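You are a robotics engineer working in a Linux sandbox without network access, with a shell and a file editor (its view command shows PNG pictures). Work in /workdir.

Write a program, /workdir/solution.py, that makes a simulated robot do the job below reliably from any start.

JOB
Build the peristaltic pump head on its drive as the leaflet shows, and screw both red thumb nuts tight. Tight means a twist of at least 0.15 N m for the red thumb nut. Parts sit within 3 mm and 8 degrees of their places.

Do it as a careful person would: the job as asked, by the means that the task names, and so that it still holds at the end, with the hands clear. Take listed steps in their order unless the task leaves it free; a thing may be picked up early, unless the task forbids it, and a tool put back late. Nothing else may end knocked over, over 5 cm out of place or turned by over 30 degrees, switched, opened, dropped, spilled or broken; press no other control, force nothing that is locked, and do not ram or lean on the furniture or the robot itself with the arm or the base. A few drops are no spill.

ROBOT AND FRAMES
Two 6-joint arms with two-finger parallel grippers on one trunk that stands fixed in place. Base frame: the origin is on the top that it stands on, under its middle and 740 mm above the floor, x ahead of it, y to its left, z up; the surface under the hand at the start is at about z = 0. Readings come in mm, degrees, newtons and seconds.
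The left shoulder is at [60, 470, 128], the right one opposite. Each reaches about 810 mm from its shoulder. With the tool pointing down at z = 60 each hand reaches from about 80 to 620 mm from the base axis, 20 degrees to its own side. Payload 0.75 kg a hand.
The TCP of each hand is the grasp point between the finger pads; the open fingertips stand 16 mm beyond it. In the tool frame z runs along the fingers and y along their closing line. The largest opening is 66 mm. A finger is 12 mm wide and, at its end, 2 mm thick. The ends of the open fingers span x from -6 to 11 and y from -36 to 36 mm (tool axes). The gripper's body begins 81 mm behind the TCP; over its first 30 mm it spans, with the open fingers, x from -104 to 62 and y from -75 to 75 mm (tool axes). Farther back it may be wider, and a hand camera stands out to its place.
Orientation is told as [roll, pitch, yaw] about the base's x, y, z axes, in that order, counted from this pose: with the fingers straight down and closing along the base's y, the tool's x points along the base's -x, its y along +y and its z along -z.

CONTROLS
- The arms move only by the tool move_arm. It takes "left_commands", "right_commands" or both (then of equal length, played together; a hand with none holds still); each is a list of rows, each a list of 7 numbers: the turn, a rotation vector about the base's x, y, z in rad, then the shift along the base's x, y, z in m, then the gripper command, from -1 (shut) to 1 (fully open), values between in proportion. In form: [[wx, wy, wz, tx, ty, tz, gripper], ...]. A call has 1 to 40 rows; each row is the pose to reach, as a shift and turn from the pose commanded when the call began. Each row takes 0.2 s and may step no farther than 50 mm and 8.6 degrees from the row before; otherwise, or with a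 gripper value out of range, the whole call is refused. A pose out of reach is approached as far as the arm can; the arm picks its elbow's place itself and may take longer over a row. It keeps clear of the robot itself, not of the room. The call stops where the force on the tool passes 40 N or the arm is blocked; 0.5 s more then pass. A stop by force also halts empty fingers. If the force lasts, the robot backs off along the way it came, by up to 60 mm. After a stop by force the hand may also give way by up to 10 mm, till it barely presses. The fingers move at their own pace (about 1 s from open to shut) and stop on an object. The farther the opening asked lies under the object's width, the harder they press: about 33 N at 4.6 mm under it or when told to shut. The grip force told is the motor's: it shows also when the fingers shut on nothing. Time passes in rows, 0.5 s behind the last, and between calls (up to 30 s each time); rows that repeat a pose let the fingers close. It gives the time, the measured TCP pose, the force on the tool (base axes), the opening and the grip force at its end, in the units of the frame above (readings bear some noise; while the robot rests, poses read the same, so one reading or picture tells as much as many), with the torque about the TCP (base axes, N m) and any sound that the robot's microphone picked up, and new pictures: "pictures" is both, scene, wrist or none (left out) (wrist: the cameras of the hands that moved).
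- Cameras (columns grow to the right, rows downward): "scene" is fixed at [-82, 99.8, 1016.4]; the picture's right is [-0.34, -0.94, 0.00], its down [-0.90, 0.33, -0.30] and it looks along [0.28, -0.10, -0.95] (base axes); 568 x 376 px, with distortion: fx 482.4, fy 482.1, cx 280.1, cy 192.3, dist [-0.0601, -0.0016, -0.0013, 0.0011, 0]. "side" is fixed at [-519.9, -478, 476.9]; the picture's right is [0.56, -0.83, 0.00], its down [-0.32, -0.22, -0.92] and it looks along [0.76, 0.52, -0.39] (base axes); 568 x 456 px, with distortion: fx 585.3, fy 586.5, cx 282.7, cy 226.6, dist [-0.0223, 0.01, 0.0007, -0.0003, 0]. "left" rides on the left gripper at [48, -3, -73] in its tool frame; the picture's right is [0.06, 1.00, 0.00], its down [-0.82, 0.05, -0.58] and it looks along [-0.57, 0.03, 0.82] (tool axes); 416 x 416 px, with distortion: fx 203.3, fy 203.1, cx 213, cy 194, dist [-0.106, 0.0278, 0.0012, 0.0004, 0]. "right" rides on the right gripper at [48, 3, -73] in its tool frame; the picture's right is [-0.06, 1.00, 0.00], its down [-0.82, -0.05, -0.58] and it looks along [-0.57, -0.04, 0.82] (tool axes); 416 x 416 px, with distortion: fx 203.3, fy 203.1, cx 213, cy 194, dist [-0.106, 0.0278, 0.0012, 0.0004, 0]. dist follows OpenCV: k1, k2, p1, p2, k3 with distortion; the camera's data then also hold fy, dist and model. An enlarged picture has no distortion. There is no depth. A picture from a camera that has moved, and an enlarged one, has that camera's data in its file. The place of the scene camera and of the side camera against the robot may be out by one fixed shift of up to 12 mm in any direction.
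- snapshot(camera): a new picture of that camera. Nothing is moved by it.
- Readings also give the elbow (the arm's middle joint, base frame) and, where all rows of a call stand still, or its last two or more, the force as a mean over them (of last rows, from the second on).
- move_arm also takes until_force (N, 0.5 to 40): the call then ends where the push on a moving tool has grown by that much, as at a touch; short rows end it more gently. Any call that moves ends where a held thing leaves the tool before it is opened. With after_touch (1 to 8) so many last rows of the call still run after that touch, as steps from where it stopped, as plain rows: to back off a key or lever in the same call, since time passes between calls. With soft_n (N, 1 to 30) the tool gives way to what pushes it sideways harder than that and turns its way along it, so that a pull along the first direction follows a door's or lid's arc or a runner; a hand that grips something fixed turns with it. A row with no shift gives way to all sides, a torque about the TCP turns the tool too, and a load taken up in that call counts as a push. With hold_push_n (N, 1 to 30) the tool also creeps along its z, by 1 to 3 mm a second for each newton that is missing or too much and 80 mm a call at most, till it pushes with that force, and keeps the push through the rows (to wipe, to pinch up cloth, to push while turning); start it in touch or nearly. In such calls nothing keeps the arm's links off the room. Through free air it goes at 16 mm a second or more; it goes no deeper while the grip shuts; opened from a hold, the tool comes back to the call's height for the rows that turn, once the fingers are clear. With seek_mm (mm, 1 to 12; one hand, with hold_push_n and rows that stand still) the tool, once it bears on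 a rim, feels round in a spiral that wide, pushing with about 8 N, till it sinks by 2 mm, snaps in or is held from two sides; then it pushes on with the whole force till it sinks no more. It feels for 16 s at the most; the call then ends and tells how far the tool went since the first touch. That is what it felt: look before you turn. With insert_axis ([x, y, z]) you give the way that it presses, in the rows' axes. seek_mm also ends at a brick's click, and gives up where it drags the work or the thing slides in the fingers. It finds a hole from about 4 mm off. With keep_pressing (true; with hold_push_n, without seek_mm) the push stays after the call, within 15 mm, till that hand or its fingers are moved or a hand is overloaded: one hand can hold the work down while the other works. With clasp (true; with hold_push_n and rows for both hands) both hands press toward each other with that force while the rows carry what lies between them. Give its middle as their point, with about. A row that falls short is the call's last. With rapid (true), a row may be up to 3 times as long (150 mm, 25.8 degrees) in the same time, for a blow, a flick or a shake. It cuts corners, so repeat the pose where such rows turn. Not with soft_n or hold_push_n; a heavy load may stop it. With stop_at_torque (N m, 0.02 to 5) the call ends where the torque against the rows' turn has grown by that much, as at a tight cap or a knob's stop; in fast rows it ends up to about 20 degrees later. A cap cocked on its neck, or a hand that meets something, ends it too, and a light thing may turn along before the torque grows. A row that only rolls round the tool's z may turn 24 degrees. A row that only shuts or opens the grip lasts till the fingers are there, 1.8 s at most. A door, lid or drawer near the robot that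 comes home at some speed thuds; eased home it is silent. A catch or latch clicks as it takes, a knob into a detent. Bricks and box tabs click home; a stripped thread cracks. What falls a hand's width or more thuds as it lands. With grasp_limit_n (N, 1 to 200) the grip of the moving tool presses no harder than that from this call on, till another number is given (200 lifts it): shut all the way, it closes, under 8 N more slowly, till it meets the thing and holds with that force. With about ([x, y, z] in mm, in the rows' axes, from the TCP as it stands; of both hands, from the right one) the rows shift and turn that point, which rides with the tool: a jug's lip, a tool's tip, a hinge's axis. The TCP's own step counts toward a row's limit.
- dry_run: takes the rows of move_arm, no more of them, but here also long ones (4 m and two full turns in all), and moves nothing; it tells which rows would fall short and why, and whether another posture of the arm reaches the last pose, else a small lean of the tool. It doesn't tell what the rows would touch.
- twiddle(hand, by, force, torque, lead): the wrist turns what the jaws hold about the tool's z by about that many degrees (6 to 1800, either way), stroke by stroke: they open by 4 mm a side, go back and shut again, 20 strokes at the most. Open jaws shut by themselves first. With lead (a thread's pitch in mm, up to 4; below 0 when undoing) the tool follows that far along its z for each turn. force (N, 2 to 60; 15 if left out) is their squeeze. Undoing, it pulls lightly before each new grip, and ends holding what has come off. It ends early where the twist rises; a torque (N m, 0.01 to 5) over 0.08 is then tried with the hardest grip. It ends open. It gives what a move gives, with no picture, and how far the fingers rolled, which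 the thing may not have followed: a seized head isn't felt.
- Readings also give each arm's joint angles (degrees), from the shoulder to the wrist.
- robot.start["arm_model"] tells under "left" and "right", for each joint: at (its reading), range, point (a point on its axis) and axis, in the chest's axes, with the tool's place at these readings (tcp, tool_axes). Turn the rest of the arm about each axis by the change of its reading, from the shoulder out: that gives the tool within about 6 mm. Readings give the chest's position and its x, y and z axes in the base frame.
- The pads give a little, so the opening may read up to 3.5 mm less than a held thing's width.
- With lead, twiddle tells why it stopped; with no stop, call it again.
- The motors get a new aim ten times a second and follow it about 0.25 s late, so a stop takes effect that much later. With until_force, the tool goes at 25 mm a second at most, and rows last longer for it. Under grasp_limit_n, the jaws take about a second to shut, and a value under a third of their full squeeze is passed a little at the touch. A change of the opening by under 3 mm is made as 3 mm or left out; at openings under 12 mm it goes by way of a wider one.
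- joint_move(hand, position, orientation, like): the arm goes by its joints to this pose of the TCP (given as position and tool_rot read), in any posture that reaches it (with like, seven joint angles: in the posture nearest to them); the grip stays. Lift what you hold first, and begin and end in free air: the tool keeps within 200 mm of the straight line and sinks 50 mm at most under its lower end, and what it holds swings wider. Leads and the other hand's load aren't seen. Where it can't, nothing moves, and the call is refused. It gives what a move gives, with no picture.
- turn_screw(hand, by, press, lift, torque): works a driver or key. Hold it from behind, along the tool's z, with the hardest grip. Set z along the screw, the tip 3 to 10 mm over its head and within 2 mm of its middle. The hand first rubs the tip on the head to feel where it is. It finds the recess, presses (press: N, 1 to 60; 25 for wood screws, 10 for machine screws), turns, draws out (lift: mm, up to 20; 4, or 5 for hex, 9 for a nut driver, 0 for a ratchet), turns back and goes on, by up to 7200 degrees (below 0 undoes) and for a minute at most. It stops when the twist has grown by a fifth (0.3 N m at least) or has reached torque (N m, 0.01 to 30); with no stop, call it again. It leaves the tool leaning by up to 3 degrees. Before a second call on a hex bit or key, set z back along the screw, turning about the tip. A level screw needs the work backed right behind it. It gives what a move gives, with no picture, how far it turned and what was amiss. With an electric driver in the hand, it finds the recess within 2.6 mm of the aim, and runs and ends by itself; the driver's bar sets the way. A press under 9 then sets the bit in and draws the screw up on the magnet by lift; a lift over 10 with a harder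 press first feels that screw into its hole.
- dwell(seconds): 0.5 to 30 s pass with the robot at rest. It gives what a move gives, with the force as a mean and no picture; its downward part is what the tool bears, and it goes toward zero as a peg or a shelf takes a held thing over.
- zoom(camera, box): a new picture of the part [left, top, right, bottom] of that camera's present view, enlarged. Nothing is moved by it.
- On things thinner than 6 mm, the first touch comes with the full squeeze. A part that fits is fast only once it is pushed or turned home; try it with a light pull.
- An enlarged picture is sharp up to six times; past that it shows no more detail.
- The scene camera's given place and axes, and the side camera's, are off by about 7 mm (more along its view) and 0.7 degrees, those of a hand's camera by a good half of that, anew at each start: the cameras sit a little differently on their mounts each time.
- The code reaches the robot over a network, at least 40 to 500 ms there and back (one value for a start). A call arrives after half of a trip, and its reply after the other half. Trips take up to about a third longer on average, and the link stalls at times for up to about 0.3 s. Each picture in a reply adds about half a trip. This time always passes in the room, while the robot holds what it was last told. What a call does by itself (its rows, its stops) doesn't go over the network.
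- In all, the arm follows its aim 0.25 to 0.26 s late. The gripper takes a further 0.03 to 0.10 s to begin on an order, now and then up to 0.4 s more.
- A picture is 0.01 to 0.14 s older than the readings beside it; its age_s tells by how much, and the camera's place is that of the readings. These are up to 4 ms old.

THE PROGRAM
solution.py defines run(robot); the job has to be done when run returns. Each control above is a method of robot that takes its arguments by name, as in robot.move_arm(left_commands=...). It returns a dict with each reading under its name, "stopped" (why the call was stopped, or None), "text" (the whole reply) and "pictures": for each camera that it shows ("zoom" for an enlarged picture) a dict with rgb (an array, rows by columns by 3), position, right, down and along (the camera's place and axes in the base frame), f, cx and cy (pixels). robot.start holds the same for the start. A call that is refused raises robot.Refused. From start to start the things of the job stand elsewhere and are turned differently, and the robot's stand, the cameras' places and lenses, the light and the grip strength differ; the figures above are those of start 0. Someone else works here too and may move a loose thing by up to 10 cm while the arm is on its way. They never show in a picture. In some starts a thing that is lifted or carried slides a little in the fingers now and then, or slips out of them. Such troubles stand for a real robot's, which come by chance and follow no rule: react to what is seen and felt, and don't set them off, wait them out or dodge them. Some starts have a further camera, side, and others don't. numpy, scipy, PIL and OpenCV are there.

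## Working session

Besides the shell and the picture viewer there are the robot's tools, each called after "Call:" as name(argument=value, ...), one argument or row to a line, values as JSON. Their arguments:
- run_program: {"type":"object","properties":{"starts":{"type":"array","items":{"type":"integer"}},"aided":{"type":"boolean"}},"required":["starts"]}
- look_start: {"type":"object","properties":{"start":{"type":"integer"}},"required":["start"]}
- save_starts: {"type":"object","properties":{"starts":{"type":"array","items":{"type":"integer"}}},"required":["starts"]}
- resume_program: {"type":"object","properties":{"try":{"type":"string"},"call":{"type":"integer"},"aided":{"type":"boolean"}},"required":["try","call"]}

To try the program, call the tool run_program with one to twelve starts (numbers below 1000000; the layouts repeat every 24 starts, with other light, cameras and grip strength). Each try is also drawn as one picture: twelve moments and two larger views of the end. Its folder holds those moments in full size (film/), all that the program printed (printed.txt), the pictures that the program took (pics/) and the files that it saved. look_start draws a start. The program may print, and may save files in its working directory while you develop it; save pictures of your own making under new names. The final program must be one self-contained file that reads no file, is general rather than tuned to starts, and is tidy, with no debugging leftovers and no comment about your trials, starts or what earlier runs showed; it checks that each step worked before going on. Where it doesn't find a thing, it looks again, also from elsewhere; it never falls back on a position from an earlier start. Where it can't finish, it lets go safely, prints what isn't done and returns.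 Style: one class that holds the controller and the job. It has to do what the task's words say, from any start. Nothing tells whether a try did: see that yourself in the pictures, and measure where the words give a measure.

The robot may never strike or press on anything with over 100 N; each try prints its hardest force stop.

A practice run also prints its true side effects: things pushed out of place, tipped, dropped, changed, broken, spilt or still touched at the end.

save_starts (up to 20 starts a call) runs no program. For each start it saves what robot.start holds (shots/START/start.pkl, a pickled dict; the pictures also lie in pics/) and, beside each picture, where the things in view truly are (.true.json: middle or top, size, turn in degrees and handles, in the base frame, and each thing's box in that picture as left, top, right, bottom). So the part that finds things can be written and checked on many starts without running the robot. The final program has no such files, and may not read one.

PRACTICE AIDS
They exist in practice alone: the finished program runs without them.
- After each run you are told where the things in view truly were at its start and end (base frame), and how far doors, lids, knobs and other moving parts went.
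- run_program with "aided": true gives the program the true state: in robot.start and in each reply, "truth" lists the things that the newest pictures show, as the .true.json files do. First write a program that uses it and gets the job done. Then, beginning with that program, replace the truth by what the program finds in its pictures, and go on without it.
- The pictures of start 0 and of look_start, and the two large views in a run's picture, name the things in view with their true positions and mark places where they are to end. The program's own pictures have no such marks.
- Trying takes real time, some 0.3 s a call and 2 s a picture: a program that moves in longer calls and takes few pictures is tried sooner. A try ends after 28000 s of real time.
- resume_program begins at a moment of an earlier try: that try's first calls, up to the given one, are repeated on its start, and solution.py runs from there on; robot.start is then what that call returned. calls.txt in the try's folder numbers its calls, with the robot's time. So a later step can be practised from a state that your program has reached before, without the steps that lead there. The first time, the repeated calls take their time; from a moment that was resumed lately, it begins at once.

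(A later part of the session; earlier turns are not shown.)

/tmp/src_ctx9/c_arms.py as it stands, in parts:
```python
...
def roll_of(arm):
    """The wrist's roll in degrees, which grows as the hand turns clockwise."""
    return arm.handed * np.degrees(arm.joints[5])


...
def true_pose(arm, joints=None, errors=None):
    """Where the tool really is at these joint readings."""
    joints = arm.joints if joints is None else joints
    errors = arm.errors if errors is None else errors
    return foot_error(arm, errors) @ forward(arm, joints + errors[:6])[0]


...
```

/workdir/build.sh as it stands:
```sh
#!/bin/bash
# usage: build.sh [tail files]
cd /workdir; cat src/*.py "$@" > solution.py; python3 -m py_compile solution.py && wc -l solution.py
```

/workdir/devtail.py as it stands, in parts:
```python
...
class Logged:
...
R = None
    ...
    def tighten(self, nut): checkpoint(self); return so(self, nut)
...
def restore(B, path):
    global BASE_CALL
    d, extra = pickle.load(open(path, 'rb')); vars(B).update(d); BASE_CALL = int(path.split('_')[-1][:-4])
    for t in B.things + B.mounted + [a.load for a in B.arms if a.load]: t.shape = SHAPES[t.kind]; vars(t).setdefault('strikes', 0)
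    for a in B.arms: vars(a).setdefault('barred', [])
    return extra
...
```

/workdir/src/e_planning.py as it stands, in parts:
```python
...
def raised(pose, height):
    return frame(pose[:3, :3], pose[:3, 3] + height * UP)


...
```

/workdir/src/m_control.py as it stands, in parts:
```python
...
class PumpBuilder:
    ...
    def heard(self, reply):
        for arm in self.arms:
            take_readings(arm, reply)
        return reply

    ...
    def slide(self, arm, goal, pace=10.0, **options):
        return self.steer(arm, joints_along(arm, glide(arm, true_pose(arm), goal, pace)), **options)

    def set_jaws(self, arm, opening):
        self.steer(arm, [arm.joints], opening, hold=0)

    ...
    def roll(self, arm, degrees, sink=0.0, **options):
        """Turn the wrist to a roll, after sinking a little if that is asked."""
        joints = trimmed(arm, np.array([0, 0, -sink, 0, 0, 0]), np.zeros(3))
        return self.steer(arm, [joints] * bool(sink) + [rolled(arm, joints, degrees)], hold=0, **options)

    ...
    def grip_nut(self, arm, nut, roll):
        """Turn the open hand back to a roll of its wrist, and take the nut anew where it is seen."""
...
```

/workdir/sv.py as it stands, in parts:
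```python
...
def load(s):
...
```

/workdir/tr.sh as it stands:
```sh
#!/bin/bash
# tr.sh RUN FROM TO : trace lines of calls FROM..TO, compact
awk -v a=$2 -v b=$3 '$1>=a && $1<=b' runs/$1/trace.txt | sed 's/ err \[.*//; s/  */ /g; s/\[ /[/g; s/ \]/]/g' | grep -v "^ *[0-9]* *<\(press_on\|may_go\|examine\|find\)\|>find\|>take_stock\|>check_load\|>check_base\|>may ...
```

Call:
run_program(
  starts=[288,289,291,292,293,298,302,303,307,308,310,311],
)

```text
start 288: the program ran to its end; ended at 671 s after 423 calls; force stops 0; side effects: none; picture: runs/040_start288/film.png
truly, at the start (base frame, mm): pump drive middle [170.0, 34.0, 58.0], turned 133.0 degrees; rotor middle [100.0, -216.0, 16.0], turned -48.0 degrees; rotor plate middle [183.0, -220.0, 22.0], turned -82.0 degrees; roller middle [9.0, -228.0, 10.0], turned 84.0 degrees; roller middle [322.0, -139.0, 10.0], turned -126.0 degrees; roller middle [207.0, -308.0, 10.0], turned 178.0 degrees; roller middle [26.0, -78.0, 10.0], turned 92.0 degrees; tube cassette middle [273.0, 300.0, 13.0], turned -115.0 degrees; red thumb nut middle [10.0, 186.0, 7.0], turned 55.0 degrees; red thumb nut middle [252.0, 199.0, 7.0], turned -87.0 degrees; pump head leaflet middle [491.0, 84.0, 133.0], turned -96.0 degrees; rotor rest middle [177.0, -176.0, 9.0], turned -82.0 degrees
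truly, at the end (base frame, mm): pump drive middle [169.0, 34.0, 58.0], turned 133.0 degrees; rotor middle [179.0, 44.0, 85.0], turned 133.0 degrees; rotor plate middle [179.0, 44.0, 99.0], turned -47.0 degrees; roller middle [195.0, 58.0, 85.0], turned 21.0 degrees; roller middle [164.0, 29.0, 85.0], turned -35.0 degrees; roller middle [165.0, 59.0, 85.0], turned -98.0 degrees; roller middle [193.0, 28.0, 85.0], turned 103.0 degrees; tube cassette middle [170.0, 34.0, 79.0], turned 133.0 degrees; red thumb nut middle [133.0, 0.0, 99.0], turned 31.0 degrees; red thumb nut middle [180.0, 44.0, 110.0], turned -105.0 degrees; rotor rest middle [177.0, -176.0, 9.0], turned -82.0 degrees
done 9

start 289: the program ran to its end; ended at 644 s after 471 calls; force stops 0; side effects: none; picture: runs/040_start289/film.png
truly, at the start (base frame, mm): pump drive middle [247.0, -5.0, 58.0], turned 26.0 degrees; rotor middle [215.0, -365.0, 16.0], turned -124.0 degrees; rotor plate middle [202.0, -268.0, 22.0], turned -90.0 degrees; roller middle [90.0, -323.0, 10.0], turned 140.0 degrees; roller middle [283.0, -145.0, 10.0], turned -154.0 degrees; roller middle [116.0, -174.0, 10.0], turned -144.0 degrees; roller middle [94.0, 42.0, 10.0], turned 89.0 degrees; tube cassette middle [259.0, 295.0, 13.0], turned 41.0 degrees; red thumb nut middle [181.0, 175.0, 7.0], turned 104.0 degrees; red thumb nut middle [28.0, 210.0, 7.0], turned -43.0 degrees; pump head leaflet middle [505.0, 72.0, 133.0], turned -90.0 degrees; rotor rest middle [201.0, -224.0, 9.0], turned -90.0 degrees
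truly, at the end (base frame, mm): pump drive middle [247.0, -5.0, 58.0], turned 26.0 degrees; rotor middle [253.0, -18.0, 85.0], turned -64.0 degrees; rotor plate middle [253.0, -18.0, 99.0], turned 26.0 degrees; roller middle [234.0, -27.0, 85.0], turned -104.0 degrees; roller middle [244.0, 1.0, 85.0], turned -55.0 degrees; roller middle [272.0, -9.0, 85.0], turned -178.0 degrees; roller middle [262.0, -37.0, 85.0], turned 158.0 degrees; tube cassette middle [247.0, -6.0, 79.0], turned 26.0 degrees; red thumb nut middle [225.0, 40.0, 99.0], turned 104.0 degrees; red thumb nut middle [253.0, -18.0, 110.0], turned -123.0 degrees; rotor rest middle [201.0, -223.0, 9.0], turned -90.0 degrees
done 9

start 291: the program ran to its end; ended at 849 s after 510 calls; force stops 0; side effects: none; picture: runs/040_start291/film.png
truly, at the start (base frame, mm): pump drive middle [190.0, -8.0, 58.0], turned -91.0 degrees; rotor middle [-39.0, -278.0, 16.0], turned -98.0 degrees; rotor plate middle [204.0, -237.0, 22.0], turned -105.0 degrees; roller middle [-82.0, -62.0, 10.0], turned 116.0 degrees; roller middle [119.0, -237.0, 10.0], turned -113.0 degrees; roller middle [16.0, -77.0, 10.0], turned 163.0 degrees; roller middle [98.0, -279.0, 10.0], turned -123.0 degrees; tube cassette middle [147.0, 216.0, 13.0], turned 133.0 degrees; red thumb nut middle [78.0, -2.0, 7.0], turned -156.0 degrees; red thumb nut middle [-54.0, 141.0, 7.0], turned 25.0 degrees; rotor rest middle [215.0, -195.0, 9.0], turned -105.0 degrees; pump head leaflet middle [451.0, -56.0, 133.0], turned -86.0 degrees
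truly, at the end (base frame, mm): pump drive middle [190.0, -8.0, 58.0], turned -89.0 degrees; rotor middle [176.0, -8.0, 85.0], turned -86.0 degrees; rotor plate middle [176.0, -8.0, 99.0], turned 4.0 degrees; roller middle [178.0, -29.0, 85.0], turned 105.0 degrees; roller middle [155.0, -9.0, 85.0], turned 129.0 degrees; roller middle [197.0, -7.0, 85.0], turned -121.0 degrees; roller middle [175.0, 13.0, 85.0], turned -113.0 degrees; tube cassette middle [190.0, -8.0, 79.0], turned -89.0 degrees; red thumb nut middle [176.0, -8.0, 110.0], turned -64.0 degrees; red thumb nut middle [240.0, -7.0, 99.0], turned -148.0 degrees; rotor rest middle [215.0, -195.0, 9.0], turned -105.0 degrees; pump head leaflet middle [451.0, -56.0, 133.0], turned -86.0 degrees
done 9

start 292: the program ran to its end; ended at 1018 s after 532 calls; force stops 0; side effects: none; picture: runs/040_start292/film.png
truly, at the start (base frame, mm): pump drive middle [276.0, 93.0, 58.0], turned 1.0 degrees; rotor middle [122.0, -23.0, 24.0], turned -95.0 degrees; rotor plate middle [285.0, -185.0, 22.0], turned -69.0 degrees; roller middle [65.0, -89.0, 10.0], turned 81.0 degrees; roller middle [74.0, -284.0, 10.0], turned 18.0 degrees; roller middle [48.0, -230.0, 10.0], turned -175.0 degrees; roller middle [216.0, -317.0, 10.0], turned 16.0 degrees; tube cassette middle [53.0, 228.0, 13.0], turned 22.0 degrees; red thumb nut middle [158.0, 194.0, 7.0], turned 145.0 degrees; red thumb nut middle [153.0, -18.0, 7.0], turned -81.0 degrees; pump head leaflet middle [476.0, -40.0, 133.0], turned -89.0 degrees; rotor rest middle [269.0, -144.0, 9.0], turned -69.0 degrees
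truly, at the end (base frame, mm): pump drive middle [276.0, 93.0, 58.0], turned 1.0 degrees; rotor middle [276.0, 79.0, 85.0], turned -92.0 degrees; rotor plate middle [276.0, 79.0, 99.0], turned -92.0 degrees; roller middle [297.0, 78.0, 85.0], turned 153.0 degrees; roller middle [255.0, 80.0, 85.0], turned -92.0 degrees; roller middle [277.0, 100.0, 85.0], turned -45.0 degrees; tube cassette middle [276.0, 92.0, 79.0], turned 2.0 degrees; red thumb nut middle [275.0, 143.0, 99.0], turned 112.0 degrees; red thumb nut middle [276.0, 79.0, 110.0], turned -75.0 degrees; rotor rest middle [269.0, -144.0, 9.0], turned -69.0 degrees
done 9

start 293: the program ran to its end; ended at 903 s after 505 calls; force stops 0; side effects: none; picture: runs/040_start293/film.png
truly, at the start (base frame, mm): pump drive middle [196.0, 77.0, 58.0], turned 177.0 degrees; rotor middle [1.0, -192.0, 16.0], turned 23.0 degrees; rotor plate middle [287.0, -247.0, 22.0], turned -85.0 degrees; roller middle [-20.0, 192.0, 10.0], turned 155.0 degrees; roller middle [71.0, 173.0, 10.0], turned -21.0 degrees; roller middle [188.0, -277.0, 10.0], turned -111.0 degrees; roller middle [268.0, -54.0, 10.0], turned -142.0 degrees; tube cassette middle [134.0, 273.0, 13.0], turned 16.0 degrees; red thumb nut middle [-2.0, 337.0, 7.0], turned -153.0 degrees; red thumb nut middle [6.0, 142.0, 7.0], turned 68.0 degrees; rotor rest middle [283.0, -204.0, 9.0], turned -85.0 degrees; pump head leaflet middle [497.0, 19.0, 133.0], turned -92.0 degrees
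truly, at the end (base frame, mm): pump drive middle [196.0, 77.0, 58.0], turned 177.0 degrees; rotor middle [197.0, 91.0, 85.0], turned -95.0 degrees; rotor plate middle [196.0, 91.0, 99.0], turned 175.0 degrees; roller middle [217.0, 89.0, 85.0], turned -73.0 degrees; roller middle [198.0, 112.0, 85.0], turned -53.0 degrees; roller middle [176.0, 93.0, 85.0], turned 33.0 degrees; roller middle [195.0, 71.0, 85.0], turned -86.0 degrees; tube cassette middle [196.0, 77.0, 79.0], turned 177.0 degrees; red thumb nut middle [197.0, 91.0, 110.0], turned -157.0 degrees; red thumb nut middle [193.0, 27.0, 99.0], turned -19.0 degrees; rotor rest middle [283.0, -204.0, 9.0], turned -85.0 degrees
done 9

start 298: the program ran to its end; ended at 636 s after 456 calls; force stops 0; side effects: none; picture: runs/040_start298/film.png
truly, at the start (base frame, mm): pump drive middle [223.0, 10.0, 58.0], turned -103.0 degrees; rotor middle [251.0, -346.0, 25.0], turned 170.0 degrees; rotor plate middle [173.0, -223.0, 22.0], turned -90.0 degrees; roller middle [286.0, -349.0, 10.0], turned -43.0 degrees; roller middle [35.0, -267.0, 10.0], turned -26.0 degrees; roller middle [115.0, -325.0, 10.0], turned 44.0 degrees; roller middle [4.0, -105.0, 10.0], turned 86.0 degrees; tube cassette middle [100.0, 218.0, 13.0], turned 87.0 degrees; red thumb nut middle [250.0, 193.0, 7.0], turned 175.0 degrees; red thumb nut middle [6.0, 125.0, 7.0], turned -179.0 degrees; rotor rest middle [173.0, -179.0, 9.0], turned -90.0 degrees; pump head leaflet middle [462.0, 25.0, 133.0], turned -100.0 degrees
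truly, at the end (base frame, mm): pump drive middle [225.0, 13.0, 58.0], turned -100.0 degrees; rotor middle [211.0, 16.0, 85.0], turned -100.0 degrees; rotor plate middle [211.0, 16.0, 99.0], turned -10.0 degrees; roller middle [215.0, 36.0, 85.0], turned 35.0 degrees; roller middle [191.0, 19.0, 85.0], turned -7.0 degrees; roller middle [208.0, -5.0, 85.0], turned 25.0 degrees; roller middle [232.0, 12.0, 85.0], turned 15.0 degrees; tube cassette middle [225.0, 13.0, 79.0], turned -101.0 degrees; red thumb nut middle [212.0, 16.0, 110.0], turned -123.0 degrees; red thumb nut middle [275.0, 5.0, 99.0], turned 145.0 degrees; rotor rest middle [173.0, -179.0, 9.0], turned -90.0 degrees
done 9

start 302: the program ran to its end; ended at 844 s after 469 calls; force stops 0; side effects: none; picture: runs/040_start302/film.png
truly, at the start (base frame, mm): pump drive middle [194.0, 60.0, 58.0], turned -90.0 degrees; rotor middle [260.0, -138.0, 23.0], turned -25.0 degrees; rotor plate middle [211.0, -242.0, 22.0], turned -91.0 degrees; roller middle [228.0, -65.0, 10.0], turned -163.0 degrees; roller middle [69.0, -196.0, 10.0], turned 47.0 degrees; roller middle [138.0, -262.0, 10.0], turned 115.0 degrees; roller middle [48.0, -284.0, 10.0], turned 35.0 degrees; tube cassette middle [130.0, 260.0, 13.0], turned 79.0 degrees; red thumb nut middle [33.0, 98.0, 7.0], turned 70.0 degrees; red thumb nut middle [134.0, -80.0, 7.0], turned -84.0 degrees; rotor rest middle [212.0, -198.0, 9.0], turned -91.0 degrees
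truly, at the end (base frame, mm): pump drive middle [195.0, 61.0, 58.0], turned -89.0 degrees; rotor middle [181.0, 61.0, 85.0], turned -176.0 degrees; rotor plate middle [181.0, 60.0, 99.0], turned -86.0 degrees; roller middle [182.0, 40.0, 85.0], turned -132.0 degrees; roller middle [160.0, 59.0, 85.0], turned 136.0 degrees; roller middle [179.0, 82.0, 85.0], turned 139.0 degrees; roller middle [201.0, 62.0, 85.0], turned -84.0 degrees; tube cassette middle [194.0, 61.0, 79.0], turned -89.0 degrees; red thumb nut middle [181.0, 61.0, 110.0], turned 85.0 degrees; red thumb nut middle [245.0, 62.0, 99.0], turned -45.0 degrees; rotor rest middle [212.0, -198.0, 9.0], turned -91.0 degrees
done 9

start 303: the program ran to its end; ended at 626 s after 455 calls; force stops 0; side effects: none; picture: runs/040_start303/film.png
truly, at the start (base frame, mm): pump drive middle [243.0, -23.0, 58.0], turned 53.0 degrees; rotor middle [29.0, -204.0, 16.0], turned 98.0 degrees; rotor plate middle [213.0, -301.0, 22.0], turned -99.0 degrees; roller middle [314.0, -160.0, 10.0], turned 118.0 degrees; roller middle [1.0, -291.0, 10.0], turned 53.0 degrees; roller middle [112.0, -295.0, 10.0], turned 33.0 degrees; roller middle [75.0, -12.0, 10.0], turned -85.0 degrees; tube cassette middle [233.0, 277.0, 13.0], turned 48.0 degrees; red thumb nut middle [42.0, 130.0, 7.0], turned -35.0 degrees; red thumb nut middle [293.0, 156.0, 7.0], turned 15.0 degrees; rotor rest middle [220.0, -258.0, 9.0], turned -99.0 degrees; pump head leaflet middle [502.0, 52.0, 133.0], turned -87.0 degrees
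truly, at the end (base frame, mm): pump drive middle [243.0, -22.0, 58.0], turned 53.0 degrees; rotor middle [254.0, -30.0, 85.0], turned 55.0 degrees; rotor plate middle [254.0, -30.0, 99.0], turned -125.0 degrees; roller middle [237.0, -18.0, 85.0], turned 45.0 degrees; roller middle [271.0, -43.0, 85.0], turned -59.0 degrees; roller middle [266.0, -13.0, 85.0], turned -15.0 degrees; tube cassette middle [243.0, -23.0, 79.0], turned 54.0 degrees; red thumb nut middle [254.0, -31.0, 110.0], turned -101.0 degrees; red thumb nut middle [202.0, 8.0, 99.0], turned 104.0 degrees; rotor rest middle [220.0, -258.0, 9.0], turned -99.0 degrees
done 9

start 307: the program ran to its end; ended at 768 s after 428 calls; force stops 0; side effects: none; picture: runs/040_start307/film.png
truly, at the start (base frame, mm): pump drive middle [147.0, 50.0, 58.0], turned -86.0 degrees; rotor middle [12.0, -282.0, 16.0], turned 24.0 degrees; rotor plate middle [98.0, -215.0, 22.0], turned -94.0 degrees; roller middle [-61.0, -57.0, 10.0], turned 7.0 degrees; roller middle [268.0, 58.0, 10.0], turned 86.0 degrees; roller middle [247.0, -62.0, 10.0], turned 127.0 degrees; roller middle [28.0, 100.0, 10.0], turned 80.0 degrees; tube cassette middle [181.0, 297.0, 13.0], turned -72.0 degrees; red thumb nut middle [207.0, 187.0, 7.0], turned 31.0 degrees; red thumb nut middle [-18.0, 127.0, 7.0], turned 154.0 degrees; pump head leaflet middle [430.0, 112.0, 133.0], turned -80.0 degrees; rotor rest middle [101.0, -172.0, 9.0], turned -94.0 degrees
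truly, at the end (base frame, mm): pump drive middle [148.0, 51.0, 58.0], turned -85.0 degrees; rotor middle [134.0, 50.0, 85.0], turned 95.0 degrees; rotor plate middle [134.0, 51.0, 99.0], turned -85.0 degrees; roller middle [132.0, 71.0, 85.0], turned -80.0 degrees; roller middle [113.0, 49.0, 85.0], turned -64.0 degrees; roller middle [136.0, 30.0, 85.0], turned -140.0 degrees; tube cassette middle [147.0, 51.0, 79.0], turned -85.0 degrees; red thumb nut middle [198.0, 56.0, 99.0], turned 83.0 degrees; red thumb nut middle [134.0, 50.0, 110.0], turned 159.0 degrees; rotor rest middle [101.0, -172.0, 9.0], turned -94.0 degrees; pump head leaflet middle [430.0, 112.0, 133.0], turned -80.0 degrees
no free way for the left hand
done 9

start 308: the program ran to its end; ended at 1078 s after 561 calls; force stops 0; side effects: none; picture: runs/040_start308/film.png
truly, at the start (base frame, mm): pump drive middle [268.0, 38.0, 58.0], turned -175.0 degrees; rotor middle [32.0, -186.0, 16.0], turned 127.0 degrees; rotor plate middle [311.0, -203.0, 22.0], turned -80.0 degrees; roller middle [148.0, -313.0, 10.0], turned 83.0 degrees; roller middle [82.0, -286.0, 10.0], turned 167.0 degrees; roller middle [121.0, -27.0, 10.0], turned -12.0 degrees; roller middle [209.0, -278.0, 10.0], turned -146.0 degrees; tube cassette middle [277.0, 236.0, 13.0], turned -90.0 degrees; red thumb nut middle [73.0, -2.0, 7.0], turned 0.0 degrees; red thumb nut middle [168.0, 156.0, 7.0], turned 119.0 degrees; rotor rest middle [304.0, -160.0, 9.0], turned -80.0 degrees; pump head leaflet middle [491.0, 80.0, 133.0], turned -86.0 degrees
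truly, at the end (base frame, mm): pump drive middle [268.0, 38.0, 58.0], turned -175.0 degrees; rotor middle [267.0, 52.0, 85.0], turned 6.0 degrees; rotor plate middle [266.0, 52.0, 99.0], turned -174.0 degrees; roller middle [288.0, 54.0, 85.0], turned 103.0 degrees; roller middle [265.0, 73.0, 85.0], turned -25.0 degrees; roller middle [269.0, 32.0, 85.0], turned -67.0 degrees; roller middle [246.0, 50.0, 85.0], turned -7.0 degrees; tube cassette middle [268.0, 38.0, 79.0], turned -175.0 degrees; red thumb nut middle [267.0, 52.0, 110.0], turned -70.0 degrees; red thumb nut middle [273.0, -12.0, 99.0], turned 84.0 degrees; rotor rest middle [304.0, -160.0, 9.0], turned -80.0 degrees
the cassette has slipped out of the hand
done 9

start 310: the program ran to its end; ended at 819 s after 486 calls; force stops 0; side effects: none; picture: runs/040_start310/film.png
truly, at the start (base frame, mm): pump drive middle [149.0, 96.0, 58.0], turned -170.0 degrees; rotor middle [58.0, -312.0, 29.0], turned -8.0 degrees; rotor plate middle [260.0, -217.0, 22.0], turned -84.0 degrees; roller middle [122.0, 222.0, 10.0], turned -120.0 degrees; roller middle [164.0, -73.0, 10.0], turned 23.0 degrees; roller middle [65.0, -293.0, 10.0], turned -175.0 degrees; roller middle [300.0, 19.0, 10.0], turned 66.0 degrees; tube cassette middle [240.0, 284.0, 13.0], turned -104.0 degrees; red thumb nut middle [294.0, 115.0, 7.0], turned 3.0 degrees; red thumb nut middle [112.0, -62.0, 7.0], turned 130.0 degrees; pump head leaflet middle [436.0, 51.0, 133.0], turned -87.0 degrees; rotor rest middle [255.0, -173.0, 9.0], turned -84.0 degrees
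truly, at the end (base frame, mm): pump drive middle [149.0, 96.0, 58.0], turned -170.0 degrees; rotor middle [147.0, 110.0, 85.0], turned -80.0 degrees; rotor plate middle [147.0, 110.0, 99.0], turned -170.0 degrees; roller middle [126.0, 106.0, 85.0], turned 175.0 degrees; roller middle [167.0, 113.0, 85.0], turned 3.0 degrees; roller middle [151.0, 89.0, 85.0], turned 16.0 degrees; roller middle [143.0, 130.0, 85.0], turned 57.0 degrees; tube cassette middle [149.0, 97.0, 79.0], turned -170.0 degrees; red thumb nut middle [158.0, 46.0, 99.0], turned 59.0 degrees; red thumb nut middle [147.0, 110.0, 110.0], turned -49.0 degrees; rotor rest middle [255.0, -173.0, 9.0], turned -84.0 degrees; pump head leaflet middle [436.0, 51.0, 133.0], turned -87.0 degrees
done 9

start 311: the program ran to its end; ended at 862 s after 550 calls; force stops 0; side effects: none; picture: runs/040_start311/film.png
truly, at the start (base frame, mm): pump drive middle [216.0, -50.0, 58.0], turned -122.0 degrees; rotor middle [61.0, -330.0, 29.0], turned 57.0 degrees; rotor plate middle [208.0, -302.0, 22.0], turned -89.0 degrees; roller middle [65.0, 69.0, 10.0], turned 175.0 degrees; roller middle [72.0, -170.0, 10.0], turned -99.0 degrees; roller middle [69.0, -310.0, 10.0], turned -172.0 degrees; roller middle [280.0, -437.0, 10.0], turned -10.0 degrees; tube cassette middle [266.0, 155.0, 13.0], turned 80.0 degrees; red thumb nut middle [77.0, 148.0, 7.0], turned -138.0 degrees; red thumb nut middle [107.0, 355.0, 7.0], turned 32.0 degrees; rotor rest middle [207.0, -258.0, 9.0], turned -89.0 degrees; pump head leaflet middle [478.0, -82.0, 133.0], turned -86.0 degrees
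truly, at the end (base frame, mm): pump drive middle [216.0, -52.0, 58.0], turned -124.0 degrees; rotor middle [204.0, -44.0, 85.0], turned -33.0 degrees; rotor plate middle [204.0, -44.0, 99.0], turned -123.0 degrees; roller middle [186.0, -33.0, 85.0], turned -55.0 degrees; roller middle [221.0, -56.0, 85.0], turned -58.0 degrees; roller middle [215.0, -27.0, 85.0], turned 169.0 degrees; roller middle [192.0, -62.0, 85.0], turned 49.0 degrees; tube cassette middle [215.0, -52.0, 79.0], turned -124.0 degrees; red thumb nut middle [204.0, -44.0, 110.0], turned 175.0 degrees; red thumb nut middle [257.0, -80.0, 99.0], turned -113.0 degrees; rotor rest middle [207.0, -258.0, 9.0], turned -89.0 degrees
done 9
```

```bash
cd /workdir; cat nuts.sh; for r in runs/040_*; do echo -n "$(basename $r) "; grep -h "<run_down" $r/trace.txt | wc -l | tr '\n' ' '; done; echo; for r in runs/040_*; do ./nuts.sh $(basename $r) | cut -c1-170; done 2>&1 | head -60
```

```text
#!/bin/bash
# nuts.sh RUN : the twists read while tightening
awk '/>tighten/{printf "\nTIGHTEN "} />stroke/{s=1; printf "\n  %s ", $3} s&&/ mv /{for(i=1;i<=NF;i++) if($i ~ /^j-?[0-9]/) printf "%s:%s ", substr($i,2), substr($(i+1),2)} /<stroke/{s=0} /PRINT/{printf "\n  %s", $0}' runs/$1/trace.txt | sed 's/0\././g' | cut -c1-${2:-230}; echo
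040_start288 3 040_start289 3 040_start291 2 040_start292 3 040_start293 3 040_start298 2 040_start302 4 040_start303 2 040_start307 2 040_start308 2 040_start310 4 040_start311 3 

TIGHTEN 
  L -147:.01 152:.00 
  L -148:.03 152:.05 
  L -148:.05 152:.04 
  L -147:.06 152:.03 
  L -148:.04 152:.01 
  L -148:.05 -47:.02 -25:.00 -3:.01 19:-.02 41:.00 62:.03 84:-.01 106:.03 129:-.01 150:.04 
  L -147:.05 -126:.01 -104:.00 -82:.00 -60:.04 -38:.04 -17:.03 5:.08 27:.08 49:.03 71:.13 77:.21 82:.23 88:.28 93:.32 
TIGHTEN 
  L -140:-.02 159:.02 
  L -140:.04 159:-.02 
  L -140:.03 160:.05 
  L -140:.02 160:.06 
  L -140:.01 159:.04 
  L -140:.01 98:.00 120:.04 142:.07 159:.03 
  L -140:-.01 -119:-.01 -97:.05 -76:.02 -54:.05 -32:.03 -10:.13 -4:.17 1:.17 8:.09 
  L -142:.10 -121:.31 -115:.26 


TIGHTEN 
  L -148:.06 152:.01 
  L -148:.05 152:-.02 
  L -148:.05 151:.06 
  L -147:.05 152:.07 
  L -148:.02 152:.00 
  L -148:.03 -126:.03 -104:.04 -83:.01 -61:.01 -39:.02 -17:.07 5:.03 27:.02 49:.02 71:.04 93:.03 115:.03 137:.03 152:.00 
  L -148:.07 -127:.02 -105:.05 -83:.01 -61:.05 -40:.03 -18:.05 4:.21 10:.24 15:.29 21:.33 
TIGHTEN 
  L -147:.02 153:.00 
  L -147:.04 153:.02 
  L -147:.01 153:.06 
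  L -147:.03 153:.02 
  L -147:.07 153:.01 
  L -146:.04 153:.03 
  L -146:.05 -76:.06 -55:.08 -33:.05 -11:.00 11:.02 33:.03 54:.06 75:.24 82:.27 87:.18 
  L -141:.34 -135:.39 


TIGHTEN 
  R -148:.03 151:.01 
  R -148:.02 151:.02 
  R -148:.03 151:.06 
  R -148:.00 151:.01 
  R -148:.06 143:.04 152:.03 
  R -148:.03 -127:.06 -105:.03 -84:.06 -62:.05 -40:.05 -18:.00 4:.03 26:.01 48:.03 70:.01 92:.01 114:.01 136:.04 152:.05 
  R -148:.03 -126:.04 -104:.06 -82:.04 -61:.06 -38:.04 -17:.13 -11:.19 -6:.22 -0:.28 5:.22 11:.36 
TIGHTEN 
  L -141:.01 158:.04 
  L -141:.04 158:.01 
  L -141:.02 158:.02 
  L -141:.02 39:.02 61:.03 84:.03 106:.03 127:.04 149:.01 159:.03 
  L -141:.01 -120:.04 -98:.03 -77:.08 -55:.01 -33:.03 -11:.04 11:.01 33:.09 55:.01 77:.03 99:.08 121:.06 143:.02 159:.04 
  L -141:.06 -120:.06 -98:.02 -77:.05 -55:.03 -33:.03 -11:.02 11:.00 33:.04 55:.02 77:.01 99:.04 121:.03 143:.03 159:.02 
  L -141:.06 -119:.05 -98:.03 -76:.09 -55:.26 -49:.26 


TIGHTEN 
  L -148:.02 151:-.01 
  L -149:.00 151:.03 
```

```bash
cd /workdir && grep -n "PRINT" runs/040_start307/trace.txt runs/040_start308/trace.txt; for r in runs/040_*; do echo -n "$(basename $r | cut -c10-) takes $(grep -c '>take ' $r/trace.txt) setdown $(grep -c '>set_down' $r/trace.txt) insertF $(grep -c '<insert False' $r/trace.txt) nutF $(grep -c '<start_nut False' $r/trace.txt) seatF $(grep -c '<seated False' $r/trace.txt) forget $(grep -c '>forget' $r/trace.txt) $(tail -1 $r/trace.txt | cut -c5-); "; done
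```

```text
runs/040_start307/trace.txt:418:138    PRINT no free way for the left hand
runs/040_start308/trace.txt:782:294    PRINT the cassette has slipped out of the hand
288 takes 9 setdown 0 insertF 0 nutF 0 seatF 0 forget 0 cpu 60; 289 takes 9 setdown 0 insertF 1 nutF 0 seatF 0 forget 0 cpu 56; 291 takes 10 setdown 0 insertF 1 nutF 0 seatF 0 forget 1 cpu 84; 292 takes 13 setdown 2 insertF 1 nutF 0 seatF 0 forget 1 cpu 266; 293 takes 13 setdown 2 insertF 0 nutF 0 seatF 0 forget 0 cpu 125; 298 takes 9 setdown 0 insertF 0 nutF 0 seatF 0 forget 2 cpu 61; 302 takes 9 setdown 0 insertF 0 nutF 0 seatF 0 forget 0 cpu 74; 303 takes 10 setdown 0 insertF 0 nutF 0 seatF 0 forget 1 cpu 66; 307 takes 10 setdown 0 insertF 0 nutF 0 seatF 0 forget 0 cpu 102; 308 takes 13 setdown 3 insertF 1 nutF 0 seatF 0 forget 1 cpu 191; 310 takes 12 setdown 2 insertF 0 nutF 0 seatF 0 forget 1 cpu 185; 311 takes 11 setdown 1 insertF 0 nutF 0 seatF 0 forget 1 cpu 114; 
```

```bash
cd /workdir && ./tr.sh 040_start308 284 312 130 | grep -v ">settle" | head -60; ./tr.sh 040_start307 132 140 130 | grep -v ">settle"
```

```text
285 mv 3 went [5.4 2.1 -20.8] off [2.1 -1.9 -0.2 0.3 -0. 0.2] F [1.2 -0.7 3.1] w 37.4 j-62 M0.11 
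286 mv 1 went [-0.8 -0. -0.4] off [1.3 -1.8 -0.4 -0.1 0. -0.3] F [3. -3.9 -2.5] w 37.4 j-61 M-0.02 
287 mv 1 went [-1. 1.2 1.1] off [0.2 -0.6 0.6 -0. -0. 0.] F [3.6 -4. -2.4] w 37.4 j-62 M-0.09 
287 >press_on L [323.2 235.2 22.5] 14
288 mv 7 went [5.2 1.1 -23.5] off [-0.7 0.2 0.1 0.3 0.3 0.1] F [0.4 -0.8 4.1] w 37.4 j-62 M0.04 14 
289 mv 1 went [0.2 -0.1 -0.2] off [0.2 -0.1 -0.2 -0.1 -0. -0.] F [-0.1 -1.5 8.] w 23.4 j-62 M0.10 
290 mv 4 went [0.9 0.8 28.] off [0.4 0.8 -2. 0.1 0.1 -0.1] F [-0.4 0.6 -5.9] w 23.4 j-60 M-0.06 
291 fit cassette 0.96/129 at [65.5 -0.1 6.2] yaw -93.9 tilt 165.0 d [-0.4 -0.1 -0.9 0.2 0.4 -0.1]
291 >mount L drive with plate[264.5 50.1 -1.4] [[0. 0. 66.]]
291 >travel L [268.8 -12.1 137.5] None
292 >let_go L 10.0
293 mv 1 went [0. 0. 0.] off [0. 0. 0. 0. -0. 0.] F [-0.7 0.9 -0.1] w 37.8 j-50 M-0.01 
294 mv 1 went [0. -0. 8.3] off [0. -0. -1.7 0.1 0.2 -0.] F [0. -1. -3.8] w 37.8 j-50 M-0.06 
294 <let_go cassette[258.8 234.2 166.7]
294 PRINT the cassette has slipped out of the hand
294 >inspect L cassette[258.8 234.2 166.7] drive with plate[264.5 50.1 -1.4] [[0. 0. 66.]]
294 >forget cassette[258.8 234.2 166.7]
294 <inspect False
294 >fetch cassette [[0.0 [264.3 49.6 64.6]]]
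294 >face [272. 233.5 0.] 240
294 >go_over L [223.9 287.2 0.] 240.0 -48.1
294 >travel L [223.9 287.2 240.] 66.0
295 mv 9 went [-95.2 56.3 41.9] off [1.5 0.1 -0.5 0.2 -0.6 0.2] F [4.6 -3.9 1.4] w 65.9 j-2 M0.01 
295 <face L
296 >way_for cassette[296. 244. 0.] [[0.0 [264.3 49.6 64.6]]]
296 <way_for .
296 >take cassette[296. 244. 0.] .
296 >travel L [341.6 251.2 65.6] 38.0
297 mv 20 went [114.6 -36.3 -176.] off [-1.6 -0.2 -2. -0. -0.2 0.4] F [1.2 -1.7 3.2] w 37.8 j114 M0.10 
297 >examine L cassette[296. 244. 0.]
298 fit cassette* 0.64/85 at [299.1 242.5 -0.5] yaw -84.6 tilt 0.3 d [3.1 -1.5 -0.5 -0.2 -0.2 -3.6]
298 >review L [312.1 243.8 12.5] cassette[299.1 242.5 -0.5]
301 mv 3 went [8.2 -3.6 -20.3] off [-2.1 -0.1 -1.8 0.2 0.1 -0.3] F [0.3 -0.5 2.6] w 37.8 j118 M0.11 
302 mv 1 went [1.5 1. 0.2] off [-0.5 0.8 -1.5 0.2 0.2 -0.7] F [-2.8 1. -0.3] w 37.8 j119 M0.02 
303 mv 1 went [0.1 -1.7 1.4] off [-0.5 -0.9 -0.1 0.1 0. -0.1] F [-1.8 1.3 -3.9] w 37.8 j118 M-0.04 
303 >press_on L [356.6 248. 21.8] 14
304 mv 6 went [7.2 0.7 -23.3] off [0.4 -0.7 -0.3 0.1 -0.1 -0.2] F [0.2 -0.1 2.] w 37.8 j117 M0.07 14 
305 mv 1 went [0.4 -0.3 -0.5] off [0.4 -0.3 -0.5 -0.1 -0. -0.] F [-0.9 -1.2 8.1] w 23.4 j117 M0.14 
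306 mv 4 went [-0.5 1.9 29.5] off [0.3 0.9 -1.4 0.4 0.1 -0.1] F [-0.1 0. -6.2] w 23.4 j120 M-0.08 
307 fit cassette 0.93/56 at [-62.2 0.1 5.1] yaw 86.8 tilt 164.7 d [-0.4 -0.1 -0.8 -0.4 -0.3 0.3]
307 >mount L drive with plate[264.5 50.1 -1.4] [[0. 0. 66.]]
307 >travel L [268.8 -9. 136.] None
309 mv 52 went [-86.4 -255.7 84.6] off [1.7 2.2 -0.8 0.2 0. -0.3] F [0.8 -1. 2.1] w 23.4 j-158 M-0.03 
309 >line_up L drive with plate[264.5 50.1 -1.4] [0. 0. 66.] 40.5
310 fit cassette 0.88/53 at [-62.3 0.1 5.3] yaw 86.1 tilt 164.7 d [-0.1 -0. 0.2 -0.1 0.1 0.1]
311 fit drive with plate 0.77/181 at [264.9 49.8 0.3] yaw -175.5 tilt 0.4 d [0.4 -0.3 1.7 -0.8 0.3 0.2]
312 mv 1 went [-1.2 -0.2 -8.] off [-0.9 1.2 -1.5 0.5 0.1 0.] F [1.1 -2. 2.1] w 23.4 j-159 M-0.08 
132 mv 1 went [0.1 0.2 -0.1] off [0.1 0.2 1.6 0. 0.1 -0.] F [-0.1 -0.2 8.9] w 14.6 j-99 M-0.01 18 
133 mv 1 went [0. 0.1 -0.] off [0.1 0.3 1.6 0.1 -0. -0.] F [0.4 1.5 9.3] w 14.6 j-99 M0.00 18 
134 mv 1 went [0. 0.2 -0.1] off [0.1 0.5 1.5 0.1 -0. -0.1] F [-0.1 4.2 13.9] w 14.6 j-99 M0.00 18 
134 <insert True
134 >let_go R 45.0
135 mv 1 went [0.1 0. -0.1] off [0.1 0. -0.1 0.1 0. -0.] F [0.2 3.8 0.5] w 27.6 j-99 M-0.01 
136 mv 5 went [-1.1 0.1 43.1] off [-1.1 0.1 -1.9 -0.2 0. 0.2] F [0.7 -0.2 -3.3] w 27.6 j-99 M-0.03 
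136 <let_go roller[115.9 45.5 75.1]
136 >inspect R roller[115.9 45.5 75.1] rotor[136.7 46.1 68.5] [[21. 0. 6.] [0. 21. 6.]]
136 >seated R roller[115.9 45.5 75.1] [115.8 45. 74.6] 26.0
137 fit roller 0.81/67 at [116. 45.7 74.9] yaw 168.2 tilt 0.2 d [0.2 0.7 0.3 0. -0.3 -0.]
137 fit roller 0.82/79 at [116. 45.7 75.2] yaw 168.2 tilt 0.4 d [0.2 0.7 -4.4 -0. 0. 0.]
137 fit roller 0.36/45 at [114. 45.8 85.4] yaw 168.1 tilt 2.4 d [-1.8 0.8 0.8 0.7 1.9 -0.]
137 fit roller 0.34/42 at [115.4 45.7 90.8] yaw 168.1 tilt 1.8 d [-0.3 0.8 1.2 0.8 1.2 -0.]
137 fit roller 0.30/38 at [116.2 45.6 93.5] yaw 168.2 tilt 0.2 d [0.5 0.6 -1.2 -0.3 -0.4 0.]
137 fit roller 0.14/17 at [116.3 45.6 101.4] yaw 168.2 tilt 0.3 d [0.5 0.7 1.7 0. -0.1 -0.]
137 fit roller 0.11/12 at [115. 45.7 105.2] yaw 168.2 tilt 0.4 d [-0.7 0.8 0.6 -0.3 -0. 0.]
137 <seated True
137 <inspect True
137 >accept roller[116. 45.7 75.2]
137 CHECKPOINT 137
137 >fit_part roller
137 >fetch roller [[0.0 [135.6 67.1 74.6]]]
137 >way_for roller[-59.4 -55.1 -0.4] [[0.0 [135.6 67.1 74.6]]]
137 <way_for .
137 >take roller[-59.4 -55.1 -0.4] .
137 >travel L [-83.1 -48.5 59.8] 28.0
137 >park R
137 >travel R [200. -360. 300.] 66.0
138 mv 22 went [89.8 -405.7 161.2] off [1.9 -0.2 -0.7 0.2 -0.4 -0.1] F [2. 1.5 -1.2] w 65.6 j-7 M0.00 
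138 PRINT no free way for the left hand
138 >fetch roller [[0.0 [135.6 67.1 74.6]]]
138 >way_for roller[-59.4 -55.1 -0.4] [[0.0 [135.6 67.1 74.6]]]
138 <way_for .
138 >take roller[-59.4 -55.1 -0.4] .
138 >travel L [-87.3 -47.4 57.3] 28.0
140 mv 37 went [-285.7 -407.9 -253.3] off [1.1 0.5 -6.6 -0. -0.7 -0.] F [4.6 10.6 -0.6] w 27.8 j78 M-0.09 
140 >examine L roller[-59.4 -55.1 -0.4]
```

```bash
cd /workdir && ls runs/040_start291/ckpt*; grep -n "CHECKPOINT" runs/040_start291/trace.txt | tail -2; cat > /tmp/t_res.py <<'EOF'
RESUME = True
def dev(B):
    import glob, builtins
    f = max(glob.glob('/workdir/runs/040_start291/ckpt_*.pkl'), key=lambda p: int(p.split('_')[-1][:-4]))
    restore(B, f); B.heard(R.start)
    nut = B.mounted[-1]; B.tighten(nut); arm = nut.arm
    B.grip_nut(arm, nut, 60.0); out = []
    for k in range(26):
        B.roll(arm, roll_of(arm) - 4.0); out.append('%.0f:%.2f' % (roll_of(arm), arm.twist))
    builtins.print('undo', *out)
    B.set_jaws(arm, nut.opening); B.slide(arm, raised(true_pose(arm), 40))
EOF
./build.sh devtail.py /tmp/t_res.py
cat > sounds.py <<'EOF'
import pickle,sys,glob,collections,re
for d in sorted(glob.glob('/workdir/runs/%s_start*'%sys.argv[1])):
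    c=collections.Counter()
    for e in pickle.load(open(d+'/log.pkl','rb')):
        t=e.get('r',{}).get('text','') if e.get('call')!='start' else ''
        for l in t.split('\n'):
            if re.search('sound|heard|crack|thud|click|microph',l): c[re.sub(r'[\d.]+','',l)[:50]]+=1
    print(d[-3:],dict(c),end='; ')
EOF
python3 sounds.py 040
```

```text
runs/040_start291/ckpt_111.pkl
runs/040_start291/ckpt_160.pkl
runs/040_start291/ckpt_198.pkl
runs/040_start291/ckpt_228.pkl
runs/040_start291/ckpt_23.pkl
runs/040_start291/ckpt_265.pkl
runs/040_start291/ckpt_290.pkl
runs/040_start291/ckpt_383.pkl
runs/040_start291/ckpt_411.pkl
runs/040_start291/ckpt_50.pkl
runs/040_start291/ckpt_79.pkl
936:383   CHECKPOINT 383
1009:411   CHECKPOINT 411
2072 solution.py
288 {}; 289 {}; 291 {}; 292 {}; 293 {}; 298 {}; 302 {}; 303 {}; 307 {}; 308 {}; 310 {}; 311 {}; 
```

Call:
resume_program(
  try="040_start291",
  call=411,
)

```text
start 291: the program ran to its end; ended at 886 s after 132 calls; force stops 0; side effects: none; picture: runs/041_start291/film.png
truly, at the start (base frame, mm): pump drive middle [190.0, -8.0, 58.0], turned -91.0 degrees; rotor middle [-39.0, -278.0, 16.0], turned -98.0 degrees; rotor plate middle [204.0, -237.0, 22.0], turned -105.0 degrees; roller middle [-82.0, -62.0, 10.0], turned 116.0 degrees; roller middle [119.0, -237.0, 10.0], turned -113.0 degrees; roller middle [16.0, -77.0, 10.0], turned 163.0 degrees; roller middle [98.0, -279.0, 10.0], turned -123.0 degrees; tube cassette middle [147.0, 216.0, 13.0], turned 133.0 degrees; red thumb nut middle [78.0, -2.0, 7.0], turned -156.0 degrees; red thumb nut middle [-54.0, 141.0, 7.0], turned 25.0 degrees; rotor rest middle [215.0, -195.0, 9.0], turned -105.0 degrees; pump head leaflet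 middle [451.0, -56.0, 133.0], turned -86.0 degrees
truly, at the end (base frame, mm): pump drive middle [190.0, -7.0, 58.0], turned -89.0 degrees; rotor middle [176.0, -8.0, 85.0], turned -86.0 degrees; rotor plate middle [176.0, -8.0, 99.0], turned 4.0 degrees; roller middle [178.0, -28.0, 85.0], turned 105.0 degrees; roller middle [155.0, -9.0, 85.0], turned 129.0 degrees; roller middle [197.0, -6.0, 85.0], turned -120.0 degrees; roller middle [175.0, 13.0, 85.0], turned -113.0 degrees; tube cassette middle [190.0, -8.0, 79.0], turned -89.0 degrees; red thumb nut middle [176.0, -8.0, 110.0], turned -64.0 degrees; red thumb nut middle [240.0, -7.0, 99.0], turned -42.0 degrees; pump head leaflet middle [451.0, -56.0, 133.0], turned -86.0 degrees; rotor rest middle [215.0, -195.0, 9.0], turned -105.0 degrees
undo 57:-0.24 53:-0.19 49:-0.14 44:-0.12 40:-0.19 36:-0.12 32:-0.08 28:-0.11 24:-0.03 20:-0.04 16:-0.02 11:-0.04 7:-0.02 3:-0.04 -1:-0.01 -5:-0.05 -9:-0.01 -13:-0.02 -17:-0.07 -21:-0.02 -25:-0.04 -29:-0.03 -33:-0.02 -37:-0.07 -41:-0.06 -45:-0.04
```

```bash
cd /workdir && ./nuts.sh 041_start291 | tail -3; cat > /tmp/v.py <<'EOF'
import re,glob,numpy as np
rows=[]
for f in sorted(glob.glob('/workdir/runs/03[35]_start*/trace.txt')+glob.glob('/workdir/runs/040_start*/trace.txt')):
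    T=open(f).read().split('>tighten')[1:]
    for t in T:
        S=[[(float(a),float(b)) for a,b in re.findall(r' j(-?\d+) M(-?[\d.]+)',s.split('<stroke')[0])] for s in t.split('>stroke')[1:]]
        if not S: continue
        idle=np.median([m for s in S[:-1] for _,m in s])
        fin=[m for s in S[-3:] for _,m in s if m>idle+0.085]
        rows.append((f.split('/')[-2][-3:],idle,fin))
for n,idle,fin in sorted(rows,key=lambda r:np.mean(sorted(r[2])[-2:])-r[1])[:14]: print(n,'%.2f'%idle,fin)
top=np.array([np.mean(sorted(r[2])[-2:])-r[1] for r in rows]); print(len(top),np.percentile(top,[0,10,50,90,100]))
EOF
python3 /tmp/v.py
```

```text
  L -140:.03 -119:.06 -97:.08 -75:.07 -54:.06 -32:.05 -10:.07 12:.04 34:.01 56:.06 78:.04 100:.03 122:.04 144:.04 159:.06 
  L -140:.01 -119:.02 -97:.03 -76:.07 -55:.27 -49:.32 

292 0.04 [0.22, 0.22, 0.23, 0.22, 0.2, 0.15, 0.24, 0.16]
222 0.06 [0.21, 0.19, 0.25, 0.27, 0.19, 0.17, 0.15, 0.23, 0.25, 0.18, 0.18, 0.18, 0.17, 0.24, 0.25, 0.21]
235 0.04 [0.17, 0.13, 0.24, 0.27, 0.23, 0.24, 0.23]
233 0.04 [0.2, 0.23, 0.23, 0.26, 0.16, 0.27, 0.22, 0.15]
226 0.03 [0.23, 0.15, 0.28, 0.24, 0.23, 0.22, 0.17]
291 0.03 [0.26, 0.26]
302 0.04 [0.25, 0.19, 0.28, 0.2, 0.16, 0.21, 0.18, 0.26, 0.14]
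222 0.04 [0.22, 0.23, 0.18, 0.24, 0.17, 0.13, 0.26, 0.29, 0.22, 0.19]
223 0.05 [0.23, 0.28, 0.29]
221 0.04 [0.15, 0.22, 0.27, 0.29]
226 0.04 [0.21, 0.23, 0.23, 0.16, 0.15, 0.25, 0.31, 0.25, 0.18]
233 0.04 [0.18, 0.28, 0.26, 0.2, 0.13, 0.28, 0.24, 0.22, 0.14]
303 0.03 [0.24, 0.26, 0.28]
311 0.03 [0.23, 0.26, 0.28]
59 [0.195 0.23  0.26  0.31  0.34 ]
```

```bash
cd /workdir && ./nuts.sh 040_start292 | grep -v "^  . -1[0-9][0-9]:[-.0-9]* 1[0-9][0-9]:[-.0-9]* $" | cut -c1-200; grep -n "CHECKPOINT" runs/040_start292/trace.txt | tail -4; python3 - <<'EOF'
import pickle
L=pickle.load(open('/workdir/runs/040_start292/log.pkl','rb'))
print([round(e['r']['left_grip_force'],1) for e in L if e.get('call')=='move_arm' and 'r' in e][-40:])
EOF
```

```text
TIGHTEN 
  L -148:.03 73:.01 95:.06 117:.04 139:.04 151:.03 
  L -148:.06 -127:.04 -105:.06 -83:.04 -61:.06 -40:.04 -18:.07 4:.04 26:.05 48:.05 70:.04 92:.05 114:.08 137:.03 152:.01 
  L -148:.07 -127:.03 -105:.03 -83:-.01 -61:.02 -39:.09 -17:.04 4:.02 26:.11 47:.22 53:.22 59:.23 65:.22 71:.20 77:.15 
  L -141:.24 -135:.16 
TIGHTEN 
  L -148:.06 -126:-.01 -104:.03 -82:-.01 -61:.02 -39:.02 -17:.01 5:.14 11:.13 17:.20 22:.22 28:.26 34:.28 

899:316   CHECKPOINT 316
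964:337   CHECKPOINT 337
1113:439   CHECKPOINT 439
1199:465   CHECKPOINT 465
[0.2, 0.0, 0.1, 21.8, 22.4, 21.7, 0.1, 0.1, 0.0, 21.9, 21.8, 21.8, 0.0, 0.0, 0.0, 22.2, 21.9, 21.8, 0.1, 0.2, 0.0, 0.1, 22.6, 22.0, 21.9, 21.9, 21.6, 22.1, 22.3, 21.8, 21.6, 22.1, 21.7, 22.2, 22.5, 21.7, 0.0, 0.1, 0.1, 0.1]
```

```bash
cd /workdir && cat > /tmp/t_res.py <<'EOF'
RESUME = True
def dev(B):
    import builtins
    restore(B, '/workdir/runs/040_start292/ckpt_439.pkl'); B.heard(R.start)
    nut = B.mounted[-1]; arm = nut.arm
    def sweep_by(step, n, tag):
        out = []
        for k in range(n):
            B.roll(arm, roll_of(arm) + step); out.append('%.0f' % (100 * arm.twist))
        builtins.print(tag, *out, 'w%.1f' % arm.opening); B.set_jaws(arm, nut.opening)
    B.grip_nut(arm, nut, 40.0); sweep_by(-2.0, 24, 'undo')
    B.grip_nut(arm, nut, -10.0); sweep_by(4.0, 16, 'redo')
    for k in range(6):
        B.grip_nut(arm, nut, -20.0 + 2.5 * k); sweep_by(3.0, 8, 'more')
    B.grip_nut(arm, nut, 40.0); sweep_by(-2.0, 28, 'undo')
    B.slide(arm, raised(true_pose(arm), 40))
EOF
./build.sh devtail.py /tmp/t_res.py
```

```text
2077 solution.py
```

Call:
resume_program(
  try="040_start292",
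  call=439,
)

```text
start 292: the program ran to its end; ended at 1037 s after 166 calls; force stops 0; side effects: none; picture: runs/042_start292/film.png
truly, at the start (base frame, mm): pump drive middle [276.0, 93.0, 58.0], turned 1.0 degrees; rotor middle [122.0, -23.0, 24.0], turned -95.0 degrees; rotor plate middle [285.0, -185.0, 22.0], turned -69.0 degrees; roller middle [65.0, -89.0, 10.0], turned 81.0 degrees; roller middle [74.0, -284.0, 10.0], turned 18.0 degrees; roller middle [48.0, -230.0, 10.0], turned -175.0 degrees; roller middle [216.0, -317.0, 10.0], turned 16.0 degrees; tube cassette middle [53.0, 228.0, 13.0], turned 22.0 degrees; red thumb nut middle [158.0, 194.0, 7.0], turned 145.0 degrees; red thumb nut middle [153.0, -18.0, 7.0], turned -81.0 degrees; pump head leaflet middle [476.0, -40.0, 133.0], turned -89.0 degrees; rotor rest middle [269.0, -144.0, 9.0], turned -69.0 degrees
truly, at the end (base frame, mm): pump drive middle [276.0, 93.0, 58.0], turned 1.0 degrees; rotor middle [276.0, 79.0, 85.0], turned -92.0 degrees; rotor plate middle [276.0, 79.0, 99.0], turned -92.0 degrees; roller middle [297.0, 78.0, 85.0], turned 153.0 degrees; roller middle [255.0, 80.0, 85.0], turned -92.0 degrees; roller middle [277.0, 100.0, 85.0], turned -45.0 degrees; tube cassette middle [276.0, 92.0, 79.0], turned 2.0 degrees; red thumb nut middle [275.0, 143.0, 99.0], turned 118.0 degrees; red thumb nut middle [153.0, -18.0, 7.0], turned -81.0 degrees; pump head leaflet middle [476.0, -40.0, 133.0], turned -89.0 degrees; rotor rest middle [269.0, -144.0, 9.0], turned -69.0 degrees
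undo -16 -17 -13 -9 -12 -15 -12 -16 -21 -22 -19 -23 -19 -22 -11 -18 -17 -15 -10 -10 -10 -10 -11 -10 w18.7
redo 5 11 10 13 17 12 14 14 20 26 27 18 22 21 14 3 w18.7
more 18 17 13 10 13 16 8 26 w18.7
more 12 14 13 7 15 26 29 32 w18.7
more 13 15 15 16 20 20 26 26 w18.7
more 14 7 9 17 23 24 25 23 w18.7
more 12 11 17 15 20 28 24 26 w18.7
more 9 7 16 19 23 31 18 24 w19.1
undo -14 -8 -16 -15 -21 -19 -21 -28 -18 -26 -30 -19 -20 -14 -14 -15 -11 -12 -7 -8 -15 -16 -22 -18 -21 -22 -18 -13 w18.7
```

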